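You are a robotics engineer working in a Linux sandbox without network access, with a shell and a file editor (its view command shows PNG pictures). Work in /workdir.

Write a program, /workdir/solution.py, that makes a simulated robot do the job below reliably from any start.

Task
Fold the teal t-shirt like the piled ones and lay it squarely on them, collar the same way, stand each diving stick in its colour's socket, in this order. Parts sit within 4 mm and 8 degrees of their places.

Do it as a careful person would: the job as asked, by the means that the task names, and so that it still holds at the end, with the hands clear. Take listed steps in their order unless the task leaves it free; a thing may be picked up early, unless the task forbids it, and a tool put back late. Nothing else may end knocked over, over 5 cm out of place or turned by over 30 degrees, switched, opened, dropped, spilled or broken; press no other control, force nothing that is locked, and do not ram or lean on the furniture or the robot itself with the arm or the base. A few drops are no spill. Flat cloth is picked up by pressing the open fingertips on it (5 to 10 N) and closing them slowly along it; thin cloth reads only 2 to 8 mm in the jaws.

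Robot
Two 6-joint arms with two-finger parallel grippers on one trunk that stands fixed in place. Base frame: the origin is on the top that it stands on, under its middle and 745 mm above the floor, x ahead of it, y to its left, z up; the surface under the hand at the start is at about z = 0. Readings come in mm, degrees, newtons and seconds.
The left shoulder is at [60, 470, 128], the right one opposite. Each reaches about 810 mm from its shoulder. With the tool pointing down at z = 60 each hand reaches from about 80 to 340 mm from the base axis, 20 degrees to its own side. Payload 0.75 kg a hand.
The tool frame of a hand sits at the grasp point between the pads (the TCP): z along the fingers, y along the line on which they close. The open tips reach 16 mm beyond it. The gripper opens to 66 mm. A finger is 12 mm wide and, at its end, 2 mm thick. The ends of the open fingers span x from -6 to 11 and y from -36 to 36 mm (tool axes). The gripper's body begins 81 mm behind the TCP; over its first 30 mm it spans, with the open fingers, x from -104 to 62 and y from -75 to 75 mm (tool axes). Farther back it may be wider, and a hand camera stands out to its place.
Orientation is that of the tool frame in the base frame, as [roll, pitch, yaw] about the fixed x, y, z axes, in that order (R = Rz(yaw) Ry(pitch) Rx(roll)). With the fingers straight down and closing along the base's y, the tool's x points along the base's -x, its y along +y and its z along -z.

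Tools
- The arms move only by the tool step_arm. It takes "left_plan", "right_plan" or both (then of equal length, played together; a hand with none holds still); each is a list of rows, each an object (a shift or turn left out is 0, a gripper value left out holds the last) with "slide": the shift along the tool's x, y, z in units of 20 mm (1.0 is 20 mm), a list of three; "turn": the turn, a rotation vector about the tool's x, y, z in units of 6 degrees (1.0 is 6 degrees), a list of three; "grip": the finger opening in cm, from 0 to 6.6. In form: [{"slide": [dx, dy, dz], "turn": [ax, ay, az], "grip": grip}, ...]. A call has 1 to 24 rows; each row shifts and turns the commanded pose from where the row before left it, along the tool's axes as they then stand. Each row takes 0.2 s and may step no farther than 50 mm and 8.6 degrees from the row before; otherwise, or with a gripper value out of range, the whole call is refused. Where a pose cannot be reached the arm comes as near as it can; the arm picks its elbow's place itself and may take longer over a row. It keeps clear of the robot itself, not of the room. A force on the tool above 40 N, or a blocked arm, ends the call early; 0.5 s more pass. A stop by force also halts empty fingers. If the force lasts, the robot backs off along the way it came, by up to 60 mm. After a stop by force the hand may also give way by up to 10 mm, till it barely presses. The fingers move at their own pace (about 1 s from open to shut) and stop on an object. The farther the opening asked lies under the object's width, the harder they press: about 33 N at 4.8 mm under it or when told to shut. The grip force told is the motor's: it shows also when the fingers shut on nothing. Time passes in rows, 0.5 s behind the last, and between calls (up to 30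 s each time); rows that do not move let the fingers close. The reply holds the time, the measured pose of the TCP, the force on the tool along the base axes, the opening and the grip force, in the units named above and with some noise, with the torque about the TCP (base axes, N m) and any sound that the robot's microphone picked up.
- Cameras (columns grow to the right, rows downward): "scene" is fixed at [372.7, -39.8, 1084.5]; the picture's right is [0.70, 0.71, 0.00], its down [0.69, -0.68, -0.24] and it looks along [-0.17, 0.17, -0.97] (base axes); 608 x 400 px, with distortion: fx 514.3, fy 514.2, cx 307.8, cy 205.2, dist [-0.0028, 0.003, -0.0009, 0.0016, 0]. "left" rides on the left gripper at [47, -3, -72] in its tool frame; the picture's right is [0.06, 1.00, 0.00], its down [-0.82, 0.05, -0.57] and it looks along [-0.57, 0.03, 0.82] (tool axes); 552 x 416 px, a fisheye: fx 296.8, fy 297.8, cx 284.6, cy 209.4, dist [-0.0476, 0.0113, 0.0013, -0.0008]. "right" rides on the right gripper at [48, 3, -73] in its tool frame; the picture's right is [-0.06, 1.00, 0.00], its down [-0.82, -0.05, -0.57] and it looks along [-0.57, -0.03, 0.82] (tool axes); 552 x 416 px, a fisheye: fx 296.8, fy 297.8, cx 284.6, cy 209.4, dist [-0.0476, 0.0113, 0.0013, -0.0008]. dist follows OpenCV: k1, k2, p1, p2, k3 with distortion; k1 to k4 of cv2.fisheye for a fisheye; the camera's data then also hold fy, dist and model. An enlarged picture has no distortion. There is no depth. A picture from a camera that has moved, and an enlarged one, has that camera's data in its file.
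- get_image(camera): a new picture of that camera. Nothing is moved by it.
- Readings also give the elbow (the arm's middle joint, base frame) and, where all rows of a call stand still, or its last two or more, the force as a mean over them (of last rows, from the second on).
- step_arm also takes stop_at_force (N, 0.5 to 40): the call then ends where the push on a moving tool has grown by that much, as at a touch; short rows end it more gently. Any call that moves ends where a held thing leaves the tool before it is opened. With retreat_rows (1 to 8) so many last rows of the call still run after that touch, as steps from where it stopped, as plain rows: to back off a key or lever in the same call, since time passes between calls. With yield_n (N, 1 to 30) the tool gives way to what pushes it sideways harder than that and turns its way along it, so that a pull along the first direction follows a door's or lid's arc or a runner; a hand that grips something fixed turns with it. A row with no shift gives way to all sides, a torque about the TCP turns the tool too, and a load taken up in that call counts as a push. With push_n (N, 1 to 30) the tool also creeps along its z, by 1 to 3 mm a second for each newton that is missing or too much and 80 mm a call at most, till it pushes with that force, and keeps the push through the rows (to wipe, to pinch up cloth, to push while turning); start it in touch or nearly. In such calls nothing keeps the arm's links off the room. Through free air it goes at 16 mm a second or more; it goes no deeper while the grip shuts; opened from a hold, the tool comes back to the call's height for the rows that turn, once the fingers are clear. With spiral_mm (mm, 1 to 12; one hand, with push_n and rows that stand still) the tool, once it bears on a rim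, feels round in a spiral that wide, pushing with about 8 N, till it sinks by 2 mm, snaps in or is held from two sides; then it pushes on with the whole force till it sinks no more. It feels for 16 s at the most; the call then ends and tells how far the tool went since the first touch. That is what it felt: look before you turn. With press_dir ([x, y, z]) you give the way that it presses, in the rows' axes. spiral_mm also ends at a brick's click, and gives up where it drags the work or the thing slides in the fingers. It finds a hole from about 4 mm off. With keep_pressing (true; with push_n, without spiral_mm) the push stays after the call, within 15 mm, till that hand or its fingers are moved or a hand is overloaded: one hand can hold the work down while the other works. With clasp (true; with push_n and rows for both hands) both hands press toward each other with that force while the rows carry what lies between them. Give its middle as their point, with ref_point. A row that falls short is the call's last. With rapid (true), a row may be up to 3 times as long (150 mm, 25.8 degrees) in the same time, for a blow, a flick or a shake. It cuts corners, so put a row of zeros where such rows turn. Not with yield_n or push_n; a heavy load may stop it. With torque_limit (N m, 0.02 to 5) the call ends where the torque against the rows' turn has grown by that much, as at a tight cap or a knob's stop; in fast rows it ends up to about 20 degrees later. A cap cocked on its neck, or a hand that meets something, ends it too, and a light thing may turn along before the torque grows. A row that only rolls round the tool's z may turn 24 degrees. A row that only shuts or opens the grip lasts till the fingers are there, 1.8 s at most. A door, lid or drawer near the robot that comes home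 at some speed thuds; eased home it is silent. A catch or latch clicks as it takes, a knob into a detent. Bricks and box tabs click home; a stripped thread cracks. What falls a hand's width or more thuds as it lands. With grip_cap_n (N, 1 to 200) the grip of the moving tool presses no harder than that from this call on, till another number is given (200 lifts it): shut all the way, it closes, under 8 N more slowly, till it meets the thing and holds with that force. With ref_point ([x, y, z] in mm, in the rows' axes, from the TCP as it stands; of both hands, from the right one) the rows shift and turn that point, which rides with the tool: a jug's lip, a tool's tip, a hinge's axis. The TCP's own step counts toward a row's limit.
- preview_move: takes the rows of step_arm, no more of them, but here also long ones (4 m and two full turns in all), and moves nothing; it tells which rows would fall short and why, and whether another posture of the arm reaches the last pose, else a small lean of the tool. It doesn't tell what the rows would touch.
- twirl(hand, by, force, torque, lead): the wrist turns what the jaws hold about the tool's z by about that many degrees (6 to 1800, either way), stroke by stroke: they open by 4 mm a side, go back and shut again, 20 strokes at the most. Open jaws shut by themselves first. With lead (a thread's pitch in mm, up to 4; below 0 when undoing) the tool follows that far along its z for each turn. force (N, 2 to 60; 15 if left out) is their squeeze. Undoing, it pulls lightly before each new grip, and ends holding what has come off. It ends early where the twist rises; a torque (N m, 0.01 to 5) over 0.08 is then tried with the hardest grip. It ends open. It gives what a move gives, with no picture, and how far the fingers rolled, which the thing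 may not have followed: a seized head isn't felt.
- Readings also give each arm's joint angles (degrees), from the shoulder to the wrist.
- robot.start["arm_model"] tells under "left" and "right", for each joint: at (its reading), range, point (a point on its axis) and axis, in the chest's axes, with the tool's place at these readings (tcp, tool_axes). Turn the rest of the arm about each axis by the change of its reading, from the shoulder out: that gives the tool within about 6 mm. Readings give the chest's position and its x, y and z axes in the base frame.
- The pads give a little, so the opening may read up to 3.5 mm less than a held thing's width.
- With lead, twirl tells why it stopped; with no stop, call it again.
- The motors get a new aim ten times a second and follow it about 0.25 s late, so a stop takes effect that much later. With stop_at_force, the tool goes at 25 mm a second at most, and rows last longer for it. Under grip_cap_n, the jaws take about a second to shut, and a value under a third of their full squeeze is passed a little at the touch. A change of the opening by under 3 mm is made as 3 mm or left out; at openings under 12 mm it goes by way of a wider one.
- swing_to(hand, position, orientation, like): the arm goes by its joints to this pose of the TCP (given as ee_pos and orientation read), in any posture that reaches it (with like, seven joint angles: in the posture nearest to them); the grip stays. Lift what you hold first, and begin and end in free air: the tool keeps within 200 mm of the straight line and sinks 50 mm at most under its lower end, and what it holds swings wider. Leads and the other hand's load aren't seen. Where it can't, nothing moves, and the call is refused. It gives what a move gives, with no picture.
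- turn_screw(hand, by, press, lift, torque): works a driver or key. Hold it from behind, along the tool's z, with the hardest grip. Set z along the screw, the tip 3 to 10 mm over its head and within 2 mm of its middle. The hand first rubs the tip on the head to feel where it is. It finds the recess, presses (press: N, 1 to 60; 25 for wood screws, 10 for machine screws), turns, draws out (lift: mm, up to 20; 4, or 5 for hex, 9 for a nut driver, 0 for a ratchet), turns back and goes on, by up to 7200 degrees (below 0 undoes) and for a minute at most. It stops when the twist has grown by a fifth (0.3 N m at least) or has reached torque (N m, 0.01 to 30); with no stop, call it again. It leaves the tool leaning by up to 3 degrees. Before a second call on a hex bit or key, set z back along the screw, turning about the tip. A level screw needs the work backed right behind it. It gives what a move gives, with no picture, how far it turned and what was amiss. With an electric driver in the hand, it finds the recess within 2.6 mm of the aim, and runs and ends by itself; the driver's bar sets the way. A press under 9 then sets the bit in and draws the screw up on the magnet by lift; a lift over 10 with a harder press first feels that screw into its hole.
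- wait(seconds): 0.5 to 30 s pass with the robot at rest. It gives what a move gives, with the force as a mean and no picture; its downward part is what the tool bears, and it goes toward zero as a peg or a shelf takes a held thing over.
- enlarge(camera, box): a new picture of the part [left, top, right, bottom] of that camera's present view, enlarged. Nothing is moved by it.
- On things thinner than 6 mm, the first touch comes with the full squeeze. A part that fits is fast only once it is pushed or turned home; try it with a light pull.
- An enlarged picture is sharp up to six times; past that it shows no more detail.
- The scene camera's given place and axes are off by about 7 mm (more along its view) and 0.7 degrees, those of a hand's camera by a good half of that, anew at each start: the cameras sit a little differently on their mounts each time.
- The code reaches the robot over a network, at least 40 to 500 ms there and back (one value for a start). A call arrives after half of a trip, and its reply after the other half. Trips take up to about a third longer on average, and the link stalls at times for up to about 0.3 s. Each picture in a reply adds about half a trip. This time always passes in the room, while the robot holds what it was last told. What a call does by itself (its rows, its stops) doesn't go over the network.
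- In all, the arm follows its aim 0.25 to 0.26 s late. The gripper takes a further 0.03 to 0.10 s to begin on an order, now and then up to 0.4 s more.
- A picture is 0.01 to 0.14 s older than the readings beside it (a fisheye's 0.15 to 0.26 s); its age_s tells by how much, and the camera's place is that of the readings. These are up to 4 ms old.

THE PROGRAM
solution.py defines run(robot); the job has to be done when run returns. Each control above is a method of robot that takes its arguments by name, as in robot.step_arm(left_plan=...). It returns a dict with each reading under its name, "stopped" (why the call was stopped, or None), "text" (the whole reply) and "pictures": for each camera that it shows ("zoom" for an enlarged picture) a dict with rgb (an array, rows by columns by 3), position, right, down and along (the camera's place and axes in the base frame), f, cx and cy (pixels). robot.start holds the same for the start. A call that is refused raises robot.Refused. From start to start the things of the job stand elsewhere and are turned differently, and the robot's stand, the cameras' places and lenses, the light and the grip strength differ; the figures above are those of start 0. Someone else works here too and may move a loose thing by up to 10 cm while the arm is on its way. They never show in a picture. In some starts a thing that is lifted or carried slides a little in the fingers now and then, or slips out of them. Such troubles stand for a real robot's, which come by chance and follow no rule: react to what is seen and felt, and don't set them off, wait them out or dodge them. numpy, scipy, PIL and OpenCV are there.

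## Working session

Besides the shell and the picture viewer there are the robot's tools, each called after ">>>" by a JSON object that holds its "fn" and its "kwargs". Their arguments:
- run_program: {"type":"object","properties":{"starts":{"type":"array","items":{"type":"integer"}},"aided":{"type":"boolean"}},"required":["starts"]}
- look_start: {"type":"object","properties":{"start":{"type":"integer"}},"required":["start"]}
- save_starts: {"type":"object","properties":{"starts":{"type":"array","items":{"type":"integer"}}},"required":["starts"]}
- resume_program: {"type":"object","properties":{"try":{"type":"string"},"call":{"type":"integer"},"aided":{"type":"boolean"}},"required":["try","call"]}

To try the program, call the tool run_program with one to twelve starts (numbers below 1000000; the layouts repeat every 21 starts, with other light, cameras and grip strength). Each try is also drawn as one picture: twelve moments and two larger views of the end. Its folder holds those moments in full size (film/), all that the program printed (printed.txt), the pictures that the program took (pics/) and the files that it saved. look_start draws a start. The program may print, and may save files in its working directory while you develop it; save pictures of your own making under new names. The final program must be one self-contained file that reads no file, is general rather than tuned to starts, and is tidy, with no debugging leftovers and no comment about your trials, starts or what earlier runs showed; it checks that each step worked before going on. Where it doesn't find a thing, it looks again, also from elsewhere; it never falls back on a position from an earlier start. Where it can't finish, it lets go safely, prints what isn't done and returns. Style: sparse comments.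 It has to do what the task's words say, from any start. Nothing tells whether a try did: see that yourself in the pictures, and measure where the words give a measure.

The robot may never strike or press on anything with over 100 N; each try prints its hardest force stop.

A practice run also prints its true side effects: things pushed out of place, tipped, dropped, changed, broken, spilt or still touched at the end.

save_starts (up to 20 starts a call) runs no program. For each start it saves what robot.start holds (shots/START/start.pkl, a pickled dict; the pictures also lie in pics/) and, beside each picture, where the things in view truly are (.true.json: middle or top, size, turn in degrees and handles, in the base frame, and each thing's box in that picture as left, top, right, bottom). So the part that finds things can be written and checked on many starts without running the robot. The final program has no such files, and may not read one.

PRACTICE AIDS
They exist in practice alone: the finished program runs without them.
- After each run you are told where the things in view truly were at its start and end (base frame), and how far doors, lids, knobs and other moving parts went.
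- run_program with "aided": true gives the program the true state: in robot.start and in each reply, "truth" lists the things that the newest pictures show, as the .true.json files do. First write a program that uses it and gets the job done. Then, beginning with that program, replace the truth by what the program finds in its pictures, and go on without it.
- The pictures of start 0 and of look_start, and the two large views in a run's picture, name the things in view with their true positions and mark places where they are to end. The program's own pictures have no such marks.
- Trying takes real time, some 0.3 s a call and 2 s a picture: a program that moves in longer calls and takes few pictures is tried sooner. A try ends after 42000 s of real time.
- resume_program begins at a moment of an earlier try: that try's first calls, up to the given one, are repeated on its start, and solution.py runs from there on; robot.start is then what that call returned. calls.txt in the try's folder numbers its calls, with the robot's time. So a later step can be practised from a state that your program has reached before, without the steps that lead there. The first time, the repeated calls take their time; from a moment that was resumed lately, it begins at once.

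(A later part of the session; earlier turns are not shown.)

```bash
cd /workdir/dev; ls; wc -l src/*.py; cat src/e_shirt.py
```

```text
__pycache__
build.py
calan.py
calan2.py
calan3.py
colan.py
colan2.py
d1.py
e23.py
ed.py
exp009.py
fake.py
fake2.py
fake3.py
h.py
heap.py
hh.sh
lib.py
m0.png
m1.png
m2.png
m3.png
mont.py
obl.py
p1.py
pinches.py
res.py
seq.py
sol.py
solution_012.py
src
src_012
src_013
src_015
src_016
src_018
src_021
src_022
src_023
src_024
src_026
stage.py
stage2.py
stk.py
strip.py
sv.py
t.png
t1.png
t2.png
t_att.py
t_cal.py
t_chk.py
t_chk2.py
t_col.py
t_col2.py
t_fetch.py
t_flat.py
t_foot.py
t_hand.py
t_hem.py
t_judge.py
t_lane.py
t_per.py
t_pile.py
t_pile2.py
t_plan.py
t_rd.py
t_scoop.py
t_seat.py
t_sk.py
t_sp.py
t_stick.py
t_sun.py
t_sw.py
t_tail.py
t_tail2.py
t_tpl.py
t_tpl2.py
t_tpl3.py
t_tr.py
t_x.py
tile.py
top.py
tv.py
vt.py
x_cloth.py
x_fake.py
x_grip.py
x_par.py
x_probe.py
x_sticks.py
   501 src/a_core.py
   131 src/b_marks.py
   238 src/c_sight.py
   234 src/d_cloth.py
   518 src/e_shirt.py
   346 src/f_sticks.py
    31 src/z_main.py
  1999 total


# ---------------------------------------------------------------- folding the shirt

LENGTH, HALF_WIDTH, DIAGONAL, FLAT_AREA, SMOOTH_AREA = 428.0, 150.0, 405.0, 112000.0, 122000.0
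SLEEVE_FOLD, SLEEVE_AT, SLEEVE_BACK, HEM_FOLD, HEM_AT, CREASE = 66.0, 266.0, -24.0, 59.0, 22.0, 208.0
THIN_PINCH, HEM_PINCH, THICK_PINCH, FOLD_GRIP = 26.0, 34.0, 50.0, 48.0
FOLD_CORNER, HEM_ON_SLANT = (215, 70), (124, 251)
TIME_ALLOWED, TIME_TO_FOLD = 33000.0, 4000.0
TIME_ALLOWED = 9300.0  #D
ASIDE = vec(250, 330, 280), aim(-40, 90), 66


def roomiest(margins, xs, ys, angles):
    """The frame whose smallest margins are widest."""
    frames = (Frame((x, y), angle) for x, y, angle in itertools.product(xs, ys, angles))
    best = min(frames, key=lambda frame: np.exp(-np.hstack(margins(frame)) / 15).sum())  #D
    roomiest.margins = np.hstack(margins(best)).round().astype(int).tolist()  #D
    return best  #D
    return min(frames, key=lambda frame: np.exp(-np.hstack(margins(frame)) / 15).sum())  #F


def both(frame, s, w, z):
    """Places for the left and the right hand; s, w and z are each one number or one for each hand."""
    return [at(frame.place(*p[:2]), p[2]) for p in np.broadcast(s, w, z)]


class ShirtJob:
    """Spreads the shirt on its front, folds its sides and its lower half, and turns it over onto the pile."""

    def __init__(self, rig, marks):
        self.rig, self.left, self.right = rig, rig.arms["left"], rig.arms["right"]
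        self.deadline = rig.started + TIME_ALLOWED
        rig.move(right=park(rig, "right"))
        self.pile = find_pile(rig)
        self.sticks = vec([p[:2] + (0, d) for p in marks.values() for d in (-60, 0, 60)])
        self.look([(330, -430), (330, -200)])
        self.edge = table_edge(self.shirt.views)
        self.lane = roomiest(self.lane_margins, range(90, 240, 10), range(-440, -100, 10), range(0, 31, 3))
        rig.log('lane', self.lane.origin, self.lane.angle, 'edge', self.edge, roomiest.margins)  #D
        self.bed = roomiest(self.bed_margins, range(360, 480, 10), range(-180, -40, 10), range(70, 91, 5))
        rig.log('bed', self.bed.origin, self.bed.angle, roomiest.margins)  #D
        self.slant = roomiest(self.slant_margins, range(200, 440, 15), range(-560, -300, 15), range(40, 81, 5))
        rig.log('slant', self.slant.origin, self.slant.angle, roomiest.margins)  #D
        self.hands = Hands(rig, self.pile, self.lane.place(270, 40), self.edge)
        self.lead, self.hem_near, self.draws, self.sleeves = None, None, 0, vec(0, 0)

    def spare_reach(self, points):
        """How much farther the left hand could pinch; beside the pile it has to stay steep to clear it."""
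        ways = vec(points).reshape(-1, 2) - self.left.shoulder[:2]
        distances = norm(ways, axis=1)
        camera = self.left.shoulder[:2] + ways * (1 - 112 / distances)[:, None]
        return np.where(off_pile(self.pile, camera) < 20, 708, 746) - distances

    def spare_for_two(self, body):
        """How much reach the left hand has left when it helps to fold the hem up to the shoulders."""
        return self.spare_reach(body.place(16, 58))[0], 768 - self.left.distance(body.place(385, 58))

    def in_reach(self, places, reach):
        """Places for both hands, shifted as far as the left one needs."""
        way = self.left.shoulder - places[0]
        return places + at(unit(way[:2]), 0) * max(norm(way[:2]) - np.sqrt(reach ** 2 - way[2] ** 2), 0)

    def lane_margins(self, lane):
        """The lane is where the shirt is folded: it starts in the middle of the hem and runs toward the collar."""
        corners = self.pile.places([(s, w) for s in (0, PILE_LENGTH) for w in (-PILE_WIDTH / 2, PILE_WIDTH / 2)])
        return (self.spare_reach(lane.places([(18, 139), FOLD_CORNER])) + (0, 30), vec(self.spare_for_two(lane)) + 12,
                (norm(lane.places([(5, -140), (5, -100), (5, -60)]) - self.right.shoulder[:2], axis=1).min() - 150) * 2,
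                self.edge + vec(5, 30) - lane.places([(410, -60), (320, -230)])[:, 0],
                lane.local(corners)[:, 1].min() - HALF_WIDTH + 5,
                lane.local(self.sticks)[:, 1].min() - HALF_WIDTH,
                off_pile(self.pile, lane.places([(230, 195), (320, 230)])).min() / 2 + 45,
                660 - self.right.distance(lane.place(300, 220)),
                lane.place(20, 132)[0] - 85)

    def bed_margins(self, bed):
        """The bed is where the heap is drawn out into a long bundle: it starts at the bundle's head."""
        head, tail = bed.places([(0, 0), (-410, 0)])
        return (self.spare_reach(head) + 10, off_pile(self.pile, head) - 20, norm(self.sticks - head, axis=1).min() - 25,
                self.edge - 130 - tail[0], self.edge - 50 - head[0], 45 - abs(head[0] - 380) / 5, 30 - head[1] / 10,
                bed.angle / 2)

    def slant_margins(self, slant):
        """The slant is where the shirt is laid by its diagonal: from a corner of the hem to a point of the neck."""
        neck, hem, hanging, sleeve, tail = slant.places([(DIAGONAL, 0), HEM_ON_SLANT, (0, 265), (420, 170), (-20, 0)])
        return (self.spare_reach([neck, hem]) - (-5, 15), off_pile(self.pile, [neck, hem]) - (25, 45),
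                norm(hanging) - 160, hem[0] - 92, self.right.distance(hanging) - 130, self.edge - 15 - neck[0],
                norm(self.sticks - neck, axis=1).min() - 30, off_pile(self.pile, sleeve) / 4 + 40,
                55 - abs(slant.angle - 26 - self.lane.angle) / 2, self.right.distance(tail) - 155)

    def look(self, spots=None):
        rig = self.rig
        if norm(rig.pose("left")[0] - ASIDE[0]) > 40:
            rig.move(left=ASIDE)
        spots = self.lane.places([(60, 20), (300, 110), (280, -130)]) if spots is None else spots
        relief = 5 + PILE_TOP * (off_pile(self.pile, DESK.xy) < -6)
        self.shirt = survey(rig, "right", spots, pick_shirt, relief, [(300, 0), (300, -620), (250, 200), (450, -300)])
        if self.shirt is None:
            raise Trouble("the teal t-shirt was not found")
        t = rig.truth.get('teal t-shirt')  #D
        if t: rig.log('   TRUE', vec(t['own_corners']).astype(int).tolist(), t['neck'], {k: v for k, v in t.items() if k not in ('own_corners', 'neck', 'name', 'corners', 'centre', 'box')})  #D
        return self.look_at_pile() if off_pile(self.pile, self.shirt.middle) < 15 else self.shirt

    def look_at_pile(self):
        """Look straight down the pile's corners, where something may hang over."""
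        rig, spots = self.rig, self.pile.places([(15, 100), (15, -100), (PILE_LENGTH, -100), (PILE_LENGTH, 100)])
        relief = PILE_TOP + np.interp(self.pile.local(DESK.xy)[..., 0], (0, PILE_LENGTH), (4, 22))
        relief *= np.interp(off_pile(self.pile, DESK.xy), (40, 70), (1, 0.1))
        rig.move(left=ASIDE)
        views = [look_at(rig, "right", at(spot, PILE_TOP), 400) for spot in spots[1:3]]
        rig.move(right=park(rig, "right"))
        views += [look_at(rig, "left", at(spot, PILE_TOP + 4), 400) for spot in spots]
        self.shirt = survey(rig, "left", [], pick_shirt, relief, views=views) or self.shirt
        rig.move(left=ASIDE)
        return self.shirt

    def corners_toward(self, frame, way):
        """The shirt's left and right corner at its near (-1) or far (1) end."""
        return [self.shirt.farthest(vec(way, side) @ frame.axes) for side in (1, -1)]

    def neck_point(self, collar):
        """The point of the neck from which the shirt comes to lie on its front."""
        self.draws = 0
        return collar.place(0, -NECK_POINT if face_up(self.shirt) else NECK_POINT)

    def draw_out(self):
        """Hang the shirt from a corner and lay it down lengthwise; returns the bundle's head and its tail.

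        The tail is the corner that is diagonally opposite the head when the shirt's back is up. The shirt comes
        down trailing on the camera's side of the hand: it turns over if it was pinched the other way round, or if
        the wrist rolls. If the right hand cannot get at the corner, the left one only brings it over.
        """
        hands, shirt, bed = self.hands, self.shirt, self.bed
        piled, usual = off_pile(self.pile, shirt.middle) < -50, Frame(self.pile.origin, self.pile.angle + 180)
        collar = (find_collar(shirt, 75, 4.2, usual, 70, 35) or usual) if piled else find_collar(shirt, 110, 2.7)
        lead, self.lead = self.lead if collar is None else self.neck_point(collar), None
        if lead is not None and any(norm(shirt.outline[i] - lead) < 60 for i, _ in shirt.corners(0.45)):
            gaps = norm(shirt.outline - lead, axis=1)
            peak = shirt.farthest(unit(lead - shirt.middle), gaps < max(45, gaps.min() + 15))
        else:
            peak = find_peak(shirt)
        out, tail = heading(peak - shirt.middle), bed.place(-410, 0)
        opening, depth = (34, 12) if piled else (55, 19)
        spot = hands.spot(shirt, peak, depth)
        hand = "right" if hands.gets_at("right", spot, out + 90) or not hands.gets_at("left", spot, out + 90) else "left"
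        options = [hands.attitudes(hand, [spot + UP * 6], [out + flip]) for flip in (0, 180)]
        turn_over = lead is not None and face_up(shirt)
        flipped = options[1][0] - options[0][0] < (40 if turn_over else -8)
        frame = options[int(flipped)][1][0]
        self.rig.log('DRAW OUT', hand, peak, out, 'lead', lead, 'collar', find_collar.best, [round(o[0]) for o in options], 'over', turn_over, 'flipped', flipped)  #D
        hands.pinch(shirt, {hand: (peak, out + 90)}, {hand: frame}, opening, depth, 2.2)
        if hand == "left":
            hands.carry({"left": [(at(peak, 220), frame)]})
            self.lead = hands.lay_at_refuge("left", 490)
            hands.release(["left"], 45)
            self.look([self.lead, hands.refuge + (0, -80)])
            return None
        toward, roll = self.right.toward(tail), 0
        if lead is not None and flipped != turn_over:
            roll = np.copysign(155, self.rig.joints("right")[[3, 5]].sum())
        hands.carry({"right": [(at(peak, 200), frame), (at(tail, 500), aim(toward, 10, roll))]}, rest=2)
        hands.carry({"right": [(at(tail, 430), aim(toward, 20, roll)),
                               (at(bed.place(-80, 0), 90), aim(bed.angle - 55, 55, roll)),
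                               (at(bed.origin, 30), aim(bed.angle - 45, 65, roll))]}, stride=40)
        hands.release(["right"], 45)
        self.draws, self.lead = self.draws + 1, bed.place(20, 0)
        shirt = self.look(bed.places([(-100, 0), (-310, 0)]))
        head = shirt.farthest(bearing(bed.angle))
        return head, shirt.farthest(bearing(heading(shirt.middle - head) + (8 if piled else 36)))

    def lay_by_diagonal(self, head, tail):
        """Hang the shirt between a point of its neck and a corner of its hem; laid down sideways, it shows the hem."""
        shirt = self.shirt
        ends = vec([self.hands.spot(shirt, p, 14) for p in (head, tail)])
        span, across = min(norm(ends[0] - ends[1]) - 6, DIAGONAL + 10), heading(head - tail) + 90
        self.rig.log('DIAGONAL', head, tail, span)  #D
        spanned = lambda w, z: both(self.slant, (span, 0), w, z)
        self.hands.transport(shirt, {"left": (head, across), "right": (tail, across)},
                             [[ends + UP * 130, spanned(200, 330), spanned(265, 330)],
                              [spanned(265, 280), spanned(0, 25)]], 38, 14, 40)
        # Should the hem not show, the same end gets a second chance; after that the ends take turns.
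        self.lead = self.slant.place(span + 15 if self.draws == 1 else -15, 0)
        self.hem_near = Frame(self.slant.place(-15, 0), self.slant.angle - 21), 66
        self.look(self.slant.places([(100, 130), (320, 90)]))

    def lay_by_hem(self, hem):
        """Hang the shirt from the corners of its hem and lay it down in the lane."""
        depth = THIN_PINCH / 2 - 2
        half, spot = norm(hem[0] - hem[1]) / 2, self.hands.spot(self.shirt, hem[0], depth)
        half = np.clip(half - depth, min(half + 5, 128), 139)
        if (self.spare_reach(hem[0])[0] < -15 or norm(spot[:2] - hem[0]) > 32
                or not self.hands.gets_at("left", spot, heading(hem[0] - hem[1]) - 90)):
            hem = self.fetch(hem)
        along = heading(hem[0] - hem[1]) - 90
        start = vec([at(self.shirt.inset(p, depth) + bearing(along) * 25, 100) for p in hem])
        self.rig.log('HEM', hem[0], hem[1], norm(hem[0] - hem[1]), 'half', half)  #D
        spanned = lambda s, z: self.in_reach(both(self.lane, s, (half, -half), z), 792)
        lifting = [spanned(s, z) for s, z in ((200, 300), (320, 430), (430, 445), (500, 430))]
        laying = [spanned(s, z) for s, z in ((500, 290), (420, 230), (80, 50), (18, 22))]
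        self.hands.transport(self.shirt, {"left": (hem[0], along), "right": (hem[1], along)},
                             [[start] + lifting, laying], THIN_PINCH, depth, 40)
        self.lead, self.hem_near = None, (Frame(self.lane.place(0, -HALF_WIDTH), self.lane.angle), 110)
        self.look()

    def fetch(self, hem):
        """The right hand takes the hem's left corner to the left hand, if need be onto the pile; returns the hem."""
        shirt, places = self.shirt, DESK.xy[::4, ::4].reshape(-1, 2)
        handy = (self.spare_reach(places) > 30) & (places[:, 0] > 125) & (np.abs(off_pile(self.pile, places) - 8) > 62)
        cost = (norm(places - hem[0], axis=1) + 3 * np.maximum(315 - norm(places - hem[1], axis=1), 0)
                + 2 * np.maximum(shirt.depths[::4, ::4].ravel() + 15, 0) + 1e4 * ~handy)
        to, outward = places[cost.argmin()], unit(unit(hem[0] - hem[1]) + unit(hem[0] - shirt.middle))
        level = PILE_TOP * (off_pile(self.pile, to) < 0)
        self.rig.log('FETCH', hem[0], to - hem[0], 'to', to, level)  #D
        way = [at(hem[0], level + 60), at(to - outward * 70, level + 75), at(to, level + 20)]
        self.hands.transport(shirt, {"right": (hem[0], heading(outward) + 90)}, [way], 30, 12, 30)
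        shirt = self.look([to, shirt.middle, hem[1]])
< truncated lines 317-380 >
...SET', upset)  #D
            except Upset:  #F
                self.look()
        raise Trouble("the t-shirt could not be spread out")

    def follow(self, body, radius=30, turn=18):
        """The body's frame, moved along with the collar."""
        collar = find_collar(self.shirt, 75, 3.6, Frame(body.place(LENGTH, 0), body.angle), radius, turn)
        self.rig.log('  follow', collar and body.local(collar.origin), collar and collar.angle - body.angle, find_collar.best)  #D
        s, w = body.local(self.shirt.outline).T  #D
        self.rig.log('  sides', [(int(w[abs(s - x) < 8].max()), int(w[abs(s - x) < 8].min())) for x in range(15, 420, 48) if (abs(s - x) < 8).any()], 's', s.min(), s.max())  #D
        if collar is None:
            return body
        angle = collar.angle if abs(wrap(collar.angle - body.angle)) > 18 else body.angle
        return Frame(collar.origin - bearing(angle) * LENGTH, angle)

    def persist(self, step, body):
        """Carry out a step of the folding; it is tried again where the shirt has merely moved or been missed."""
        for _ in range(3):
            area, middle = self.shirt.area, self.shirt.middle
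            try:
                return step(body)
            except Upset as upset:  #D
                self.rig.log('UPSET', upset)  #D
            except Upset:  #F
                shift = self.look().middle - middle
                body = self.follow(Frame(body.origin + shift * (norm(shift) > 30), body.angle), 50, 40)
                if abs(self.shirt.area / area - 1) > 0.22:
                    break
        self.lead = self.neck_point(Frame(body.place(LENGTH, 0), body.angle))
        raise Upset("the folding came undone")

    def fold_in(self, body, side, edge, line, least, height, back):
        """Turn the cloth at a point of the edge over the line w = line, and carry it at least that far past it."""
        depth = THIN_PINCH / 2 - 2
        s, w = body.local(self.hands.spot(self.shirt, edge, depth))
        free = side * (w - line) - THIN_PINCH / 2
        radius, middle = (free + max(free, least)) / 2, line - side * max(least - free, 0) / 2
        self.rig.log('FOLD', side, 'at', s, w, 'line', line, 'free', free, 'to', middle - side * radius)  #D
        arc = [at(body.place(max(s, 28) - back * (1 - share) / 2, middle + side * radius * share), z)
               for share, z in ((0.7, 14 + radius / 2), (0, 14 + radius * 0.75), (-0.7, height + radius * 0.35), (-1, height))]
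        self.hands.transport(self.shirt, {"right": (edge, body.angle - side * 90)}, [arc], THIN_PINCH, depth, 28, TURNING)

    def fold_flaps(self, body, edges, lines, leasts, height, back=0):
        folds = [fold for fold in zip((1, -1), edges, lines, leasts) if fold[0] * (body.local(fold[1])[1] - fold[2]) > 26]
        for fold in folds:
            self.fold_in(body, *fold, height, back)
        if folds:
            self.look(body.places([(95, 0), (325, 0)]))
            body = self.follow(body)
        return body

    def fold_sides(self, body):
        s, w = body.local(self.shirt.outline).T
        middle = np.clip((w[s < s.min() + 100].max() + w[s < s.min() + 100].min()) / 2, -10, 10)
        edges = [self.shirt.farthest(side * body.axes[1], np.abs(s - body.local(corner)[0] - HEM_AT) < 6)
                 for side, corner in zip((1, -1), self.corners_toward(body, -1))]
        self.sleeves = np.maximum(self.sleeves, [(side * w[np.abs(s - SLEEVE_AT - 20) < 8]).max() for side in (1, -1)])
        return self.fold_flaps(body, edges, (middle + HEM_FOLD, middle - HEM_FOLD), (48, 48), 16)

    def fold_sleeves(self, body):
        """The sides have drawn the sleeves inward, so these are carried by the length they had lying flat."""
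        s = body.local(self.shirt.outline)[:, 0]
        edges = [self.shirt.farthest(side * body.axes[1], np.abs(s - SLEEVE_AT) < 6) for side in (1, -1)]
        self.rig.log('  sleeves', self.sleeves)  #D
        lengths = np.clip(self.sleeves - THIN_PINCH + 2 - SLEEVE_FOLD, 70, 134)
        return self.fold_flaps(body, edges, (SLEEVE_FOLD, -SLEEVE_FOLD), lengths, 20, SLEEVE_BACK)

    def end_grips(self, frame, way, depth, apart=None):
        """Grips for both hands at the shirt's near (-1) or far (1) end, and the s and w of the pinches."""
        s, w = frame.local(self.shirt.outline).T
        end = w[way * s > (way * s).max() - 55]
        if np.ptp(end) > 90:
            middle, apart = (end.max() + end.min()) / 2, apart or np.clip(np.ptp(end) / 2 - 20, 52, 66)
            grips = {hand: (self.shirt.farthest(way * frame.axes[0], np.abs(w - middle - side * apart) < 4),
                            frame.angle + 180 * (way > 0))
                     for hand, side in (("left", 1), ("right", -1))}
            s, w = frame.local([self.hands.spot(self.shirt, edge, depth) for edge, _ in grips.values()]).T
            if w[0] - w[1] > 66:
                return grips, s, w
        raise Upset("the shirt's end is not square")

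    def swung(self, body, near_end):
        """Where the right hand should draw the near end, so that the shirt swings toward the left hand."""
        collar, length = body.place(LENGTH, 0), norm(body.place(LENGTH, 0) - near_end)

        def trailing(end):
            return Frame(end.origin - unit(collar - end.origin) * (LENGTH - length), heading(collar - end.origin))

        def margins(end):
            moved, s = trailing(end), LENGTH - length
            drag, aside = norm(collar - end.origin) - length, abs(Frame(near_end, heading(collar - near_end)).local(end.origin)[1])
            return (self.spare_reach(moved.places([(s + 16, 60), (max(s, CREASE) + 20, 66)])),
                    self.spare_for_two(moved)[1] + 10 + s, end.origin[0] - 70, self.right.distance(moved.place(s + 16, -55)) - 160,
                    off_pile(self.pile, moved.places([(x, 84) for x in np.linspace(s, LENGTH, 20)])).min() * 2,
                    drag - 0.35 * aside, 45 - (drag + aside) / 5)

        return trailing(roomiest(margins, near_end[0] + np.arange(-120, 1, 5), near_end[1] + np.arange(-30, 141, 5), [0]))

    def draw_nearer(self, body):
        """Bring the folded shirt within the left hand's reach."""
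        for allowed in (12, 20):
            _, s, w = self.end_grips(body, -1, 16)
            short = -min(self.spare_reach(body.place(s[0], w[0]))[0], self.spare_for_two(body)[1] + 6 + max(s[0] - 60, 0))
            if short < allowed:
                break
            edge = self.shirt.farthest(-body.axes[0], np.abs(body.local(self.shirt.outline)[:, 1] - w.mean()) < 4)
            length, moved = norm(body.place(LENGTH, 0) - edge), self.swung(body, edge)
            self.rig.log('NEARER', s, w, short, 'to', moved.origin, moved.angle, roomiest.margins)  #D
            way = [at(edge + body.axes[0] * 35, length / 6), at(moved.place(LENGTH - length * 0.92 + 30, 0), length / 4),
                   at(moved.place(LENGTH - length + 30, 0), 18)]
            self.hands.transport(self.shirt, {"right": (edge, body.angle)}, [way], 36, 16, 25)
            self.look(moved.places([(95, 0), (325, 0)]))
            body = self.follow(moved, 60)
        return body

    def fold_half(self, body):
        body, depth = self.draw_nearer(body), HEM_PINCH / 2 - 2
        grips, s, w = self.end_grips(body, -1, depth)
        root = s + HEM_PINCH / 2
        run, shift = 2 * (CREASE - root), self.end_grips(body, 1, depth)[2].mean() - w.mean()
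        self.rig.log('HALF', s, w, 'to', root + run, 'shift', shift)  #D
        arc = [self.in_reach(both(body, root + run * f, w + shift * f, 24 + run.mean() * z), 778)
               for f, z in ((0.08, 0.12), (0.28, 0.31), (0.5, 0.38), (0.72, 0.31), (0.92, 0.13), (1, 0))]
        self.hands.transport(self.shirt, grips, [arc], HEM_PINCH, depth, 35, TURNING)
        self.look([body.place(CREASE + 110, 0)])
        return self.follow(body)

    def lay_on_pile(self, body):
        """Hang the folded shirt from its fold and draw it onto the pile."""
        collar = Frame(body.place(LENGTH, 0), body.angle)
        s, w = collar.local(self.shirt.outline).T
        end = w[s < s.min() + 55]
        frame = Frame(collar.origin, collar.angle - heading((200, (end.max() + end.min()) / 2)))
        s, w = frame.local(self.shirt.outline).T
        length, width, depth = -s.min(), np.ptp(w), THICK_PINCH / 2 * np.cos(np.radians(SCOOPING.scoop))
        self.rig.log('TRANSFER', 'size', length, width, 'angle', frame.angle - collar.angle)  #D
        if abs(length - PILE_LENGTH) > 50 or abs(width - PILE_WIDTH) > 50:
            raise Upset("the folded shirt is out of shape")
        grips, onto = self.end_grips(frame, -1, depth, FOLD_GRIP)[0], Frame(self.pile.place(-3, 5), self.pile.angle - 1.4)

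        def legs(start, spots, thicknesses):
            """Less cloth hangs from the thicker pinch, and a bulge of the fold is half slack."""
            s, w = frame.local(spots).T
            free = -(s + s.mean()) / 2 - 6 - 3 * np.clip(thicknesses - np.mean(thicknesses), -2, 2)
            top, end = PILE_TOP + free + 45, free + (PILE_LENGTH - length) / 2 + 8
            self.rig.log('  grips', s, w, 'free', free, 'start', start)  #D
            lifting = [self.in_reach(both(frame, s + ahead, w, z), 750) for ahead, z in ((35, 75), (80, 175), (100, top))]
            lifting += [both(onto, x, w, z) for x, z in ((30, top), (start, top), (start, top - 45 + min(start * 0.6, 0)))]
            laying = [both(onto, end * f, w, PILE_TOP + free * z) for f, z in ((0.2, 0.86), (0.5, 0.58), (0.76, 0.3))]
            return [lifting, laying + [both(onto, end, w, PILE_TOP + 24)]]

        spots = self.hands.spots(self.shirt, grips, depth)
        start = min((-25, -5, 15), key=lambda x: self.hands.plan(grips, spots, legs(x, spots, 0), SCOOPING)[0] + 1.25 * x)
        self.hands.transport(self.shirt, grips, lambda *pinches: legs(start, *pinches), THICK_PINCH, depth, 30, SCOOPING)
        self.look_at_pile()

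    def turn_onto_pile(self, body):
        rig = self.rig
        body = self.draw_nearer(body)
        rig.move(right=park(rig, "right"))
        self.pile = self.hands.pile = find_pile(rig, self.pile.place(PILE_LENGTH / 2, 0))
        rig.move(left=ASIDE)
        self.lay_on_pile(body)

    def collar_on_pile(self):
        frame = squared(self.shirt.outline, self.pile.angle)[0]
        return find_collar(self.shirt, 75, 4.2, Frame(frame.origin, frame.angle + 180), 55, 30) if face_up(self.shirt) else None

    def straighten(self):
        """Slide the top layer's collar end over the middle of the layer below; tells whether that was called for."""
        shirt, pile, collar, depth = self.shirt, self.pile, self.collar_on_pile(), THIN_PINCH / 2
        s, w = pile.local(shirt.outline).T
        end, waist = w[s > s.max() - 55], w[np.abs(s.max() - s - 140) < 40]
        if collar is None or not len(waist):
            return False
        fold, (near, aside) = vec(s.max(), (end.max() + end.min()) / 2), pile.local(collar.origin)
        side = np.sign(fold[1] - aside)
        below = side * ((side * waist).max() - 88)
        goal = vec(np.clip(2, near - 8, near + 6), np.clip((fold[1] + below) / 2, -10, 10))
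        turn = heading(fold - goal) - (heading(fold - (near, aside)) + wrap(collar.angle - pile.angle - 180)) / 2
        self.rig.log('STRAIGHTEN?', 'collar', vec(near, aside), wrap(collar.angle - pile.angle - 180), 'fold', fold, 'below', below, 'goal', goal, 'turn', turn)  #D
        if abs(goal[1] - aside) < 8 and abs(turn) < 6 or max(abs(below), abs(fold[1])) > 45:
            return False
        lateral = collar.local(shirt.outline)[:, 1]
        grips = {hand: (shirt.farthest(collar.axes[0], np.abs(lateral - y) < 4), collar.angle + 180)
                 for hand, y in (("left", -54), ("right", 54))}
        moved = Frame(pile.place(*goal), collar.angle + turn)

        def legs(spots, _):
            s, w = collar.local(spots).T
            return [[spots + UP * 36, both(moved, s - 10, w, PILE_TOP + 36), both(moved, s, w, PILE_TOP + 18)]]

        spots = self.hands.spots(shirt, grips, depth)
        if norm(spots[0] - spots[1]) < 80 or self.hands.plan(grips, spots, legs(spots, 0), SLIDING)[0] > 150:
            return False
        self.rig.log('STRAIGHTEN', pile.local(spots))  #D
        with suppress(Upset):
            self.hands.transport(shirt, grips, legs, THIN_PINCH, depth, 15, SLIDING)
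        self.look_at_pile()
        return True

    def flaw(self):
        """The worst flaw of the shirt's shape and of its place on the pile; 1 is the limit."""
        shirt, size, collar = self.shirt, vec(PILE_LENGTH, PILE_WIDTH), self.collar_on_pile()
        frame = squared(shirt.outline, self.pile.angle)[0]
        own, placed = frame.local(shirt.outline), self.pile.local(shirt.outline) - (PILE_LENGTH / 2, 0)
        overhang = np.r_[placed.max(0), -placed.min(0)] - np.tile(size / 2, 2)
        sun = coloured(shirt.rgb, "yellow") & shirt.mask
        shape = np.inf if collar is None else vec(
            *np.abs(np.ptp(own, axis=0) - size) / 22, (1 - shirt.area / np.ptp(own, axis=0).prod()) / 0.18,
            abs(frame.local(collar.origin)[1]) / 22, abs(wrap(collar.angle - frame.angle - 180)) / 13,
            abs(frame.local(DESK.xy[sun].mean(0))[1]) / 17, creases(shirt, sun, frame) / 1350)
        place = vec(overhang.max() / 13, -overhang.min() / 22, abs(wrap(frame.angle - self.pile.angle)) / 8)
        self.rig.log('RESULT', 'size', np.ptp(own, axis=0), 'overhang far,left,near,right', overhang, 'angle', frame.angle - self.pile.angle, 'shape l,w,fill,collar,turn,sun,crease', shape * 100, 'place', place * 100, find_collar.best)  #D
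        self.rig.log('   TRUE', self.rig.truth.get('teal t-shirt'), self.rig.truth.get('folded white t-shirt'))  #D
        for swing, slant in ((-50, 55), (0, 62)): look_at(self.rig, 'left', at(self.pile.place(115, 0), 55), 270, swing, slant, lowest=110); self.rig.log('oblique')  #D
        self.rig.move(left=ASIDE)  #D
        return max(np.max(shape), place.max())

    def run(self):
        """A shirt that ends up untidy is taken off the pile and folded afresh."""
        for attempt in itertools.count():  #D
            self.rig.log('ATTEMPT', attempt)  #D
        while True:  #F
            try:
                body, self.sleeves = self.spread(), vec(0, 0)
                for step in (self.fold_sides, self.fold_sleeves, self.fold_half, self.turn_onto_pile):
                    body = self.persist(step, body)
                if self.flaw() < 1.1:  #D
                if self.flaw() < 1.04 + 0.26 / max(self.folds_left(), 1):  #F
                    return
            except Upset as upset:  #D
                self.rig.log('UPSET', upset)  #D
            except Upset:  #F
                self.look()
            if self.folds_left() < 0.42:  #D
            if self.folds_left() < 0.7:  #F
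                raise Trouble("the t-shirt does not lie neatly on the pile")
```

```bash
cd /workdir/dev; sed -n 205,285p src/e_shirt.py; cat src/z_main.py; cat build.py
```

```text
    def fetch(self, hem):
        """The right hand takes the hem's left corner to the left hand, if need be onto the pile; returns the hem."""
        shirt, places = self.shirt, DESK.xy[::4, ::4].reshape(-1, 2)
        handy = (self.spare_reach(places) > 30) & (places[:, 0] > 125) & (np.abs(off_pile(self.pile, places) - 8) > 62)
        cost = (norm(places - hem[0], axis=1) + 3 * np.maximum(315 - norm(places - hem[1], axis=1), 0)
                + 2 * np.maximum(shirt.depths[::4, ::4].ravel() + 15, 0) + 1e4 * ~handy)
        to, outward = places[cost.argmin()], unit(unit(hem[0] - hem[1]) + unit(hem[0] - shirt.middle))
        level = PILE_TOP * (off_pile(self.pile, to) < 0)
        self.rig.log('FETCH', hem[0], to - hem[0], 'to', to, level)  #D
        way = [at(hem[0], level + 60), at(to - outward * 70, level + 75), at(to, level + 20)]
        self.hands.transport(shirt, {"right": (hem[0], heading(outward) + 90)}, [way], 30, 12, 30)
        shirt = self.look([to, shirt.middle, hem[1]])
        corners = shirt.outline[[i for i, _ in shirt.corners(0.45)]]
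        gaps = cdist([to + outward * 12, to + unit(hem[1] - to) * min(norm(hem[1] - to), 290)], corners)
        self.rig.log('  fetched', gaps.min(1, initial=np.inf))  #D
        if (gaps.min(1, initial=np.inf) > (45, 140)).any():
            raise Upset("the hem was lost")
        return corners[gaps.argmin(1)]

    def flat_frame(self, hem, skew):
        """The frame of a shirt that lies spread out, with the neck's points at s = LENGTH; else None."""
        middle, square = (hem[0] + hem[1]) / 2, heading(hem[0] - hem[1]) - 90
        collar = find_collar(self.shirt, 150, 4.6, Frame(middle + bearing(square) * (LENGTH - 10), square), 75, 18)
        self.rig.log('collar', collar and (collar.origin, collar.angle, norm(collar.origin - middle), heading(collar.origin - middle)), find_collar.best, 'square', square, 'area', self.shirt.area)  #D
        if collar is None or self.shirt.area < FLAT_AREA or norm(collar.origin - middle) < LENGTH - 48:
            return None
        axis = heading(collar.origin - middle)
        if (max(abs(wrap(a - axis)) for a in (square, collar.angle)) > skew
                or abs(Frame(middle, axis).local(self.shirt.middle)[1]) > 26):
            return None
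        angle = axis + wrap(collar.angle - axis) / 3
        return Frame(collar.origin - bearing(angle) * LENGTH, angle)

    def hidden_neck(self):
        """A shirt that was hung from its neck and a sleeve, as if from its hem, lies to the side of the neck."""
        s, w = self.lane.local(self.shirt.outline).T
        near, far = (w[np.argsort(np.abs(s - x))[:12]] for x in (40, 170))
        drift = (far.max() + far.min() - near.max() - near.min()) / 2
        self.rig.log('  drift', drift)  #D
        return self.corners_toward(self.lane, -1)[int(drift < 0)] if abs(drift) > 17 else None

    def folds_left(self):
        return (self.deadline - time.time()) / TIME_TO_FOLD

    def spread(self):
        """Returns the frame of the shirt once it lies flat on its front."""
        self.hem_near, drapes, choosy = None, 0, self.folds_left() > 3
        while self.folds_left() > 0:
            hem = self.hem_near and find_hem(self.shirt, *self.hem_near)
            if drapes and self.shirt.area > FLAT_AREA:
                hem = self.corners_toward(self.lane, -1)
            body = hem and self.flat_frame(hem, 11 + 3 * drapes)
            if body: self.rig.log('  body', body.origin, body.angle, 'reach', self.spare_reach(body.place(*FOLD_CORNER)), self.spare_for_two(body), 'face up', face_up(self.shirt))  #D
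            if body and (face_up(self.shirt) or choosy and self.shirt.area < SMOOTH_AREA):
                hem, choosy, self.lead = None, False, self.neck_point(Frame(body.place(LENGTH, 0), body.angle))
            elif body and self.spare_reach(body.place(*FOLD_CORNER))[0] > -75:
                return body
            elif drapes and not body:
                collar = find_collar(self.shirt, 110, 3.3)
                self.rig.log('  any collar', collar and (collar.origin, collar.angle), find_collar.best)  #D
                if collar is None:
                    hem, self.lead = None, self.hidden_neck()
                elif drapes > 1 or abs(wrap(collar.angle - self.lane.angle)) > 60:
                    hem, self.lead = None, self.neck_point(collar)
            self.hem_near = hem and (Frame(hem[1], heading(hem[0] - hem[1]) - 90), 130)
            try:
                if hem is None or drapes > 1:
                    self.hem_near, drapes = None, 0
                    ends = self.draw_out()
                    if ends:
                        self.lay_by_diagonal(*ends)
                else:
                    drapes += 1
                    self.lay_by_hem(hem)
            except Upset as upset:  #D
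                self.rig.log('UPSET', upset)  #D
            except Upset:  #F
                self.look()
        raise Trouble("the t-shirt could not be spread out")

    def follow(self, body, radius=30, turn=18):


# ---------------------------------------------------------------- the job

def stand_clear(rig):
    """Open the fingers and take both hands out of the way."""
    for hand in ("right", "left"):
        p, frame = rig.pose(hand)
        if rig.width(hand) < 30:
            rig.grip([hand], 40, 1)
        rig.move(**{hand: [(at(p, max(p[2], 240)), frame), park(rig, hand)]})


def run(robot):
    rig, marks, shirt = Rig(robot), {}, None
    for part in ("t-shirt", "diving sticks"):
        if part != "t-shirt" and time.time() - rig.t0 > 10300: break  #D
        try:
            marks = marks or calibrate(rig)
            if part == "t-shirt":
                shirt = ShirtJob(rig, marks)
                shirt.run()
            else:
                StickJob(rig, marks, shirt and shirt.pile).run()
        except (Trouble, robot.Refused) as trouble:
            rig.log('TROUBLE', trouble)  #D
            print(f"Not done ({part}): {trouble}")
        except Exception as e:  #D
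            import traceback; rig.log(traceback.format_exc()); print('EXC', repr(e)[:100], [(x.name, x.lineno) for x in traceback.extract_tb(e.__traceback__)][-2:])  #D
        stand_clear(rig)
    rig.log('END', [(n, t.get('centre'), t.get('tilt')) for n, t in rig.truth.items()])  #D
"""build.py [final] : joins src/*.py into solution.py; lines tagged #D are for development, #F for the final file"""
import sys,glob,re
final='final' in sys.argv; extra=[a for a in sys.argv[1:] if a.endswith('.py')]
src=''.join(open(f).read() for f in sorted(glob.glob('/workdir/dev/src/*.py'))+extra)
out=[]
for l in src.split('\n'):
    if l.endswith('#D'):
        if not final: out.append(l)
    elif l.endswith('#F'):
        if final: out.append(l[:-2].rstrip())
    else: out.append(l)
txt='\n'.join(out)
if final: txt=re.sub(r'\n{3,}(?=[ ]+\S)','\n\n',re.sub(r'\n{4,}','\n\n\n',txt))
open('/workdir/solution.py','w').write(txt)
if not final: open('/workdir/dev/sol.py','w').write(txt)
```

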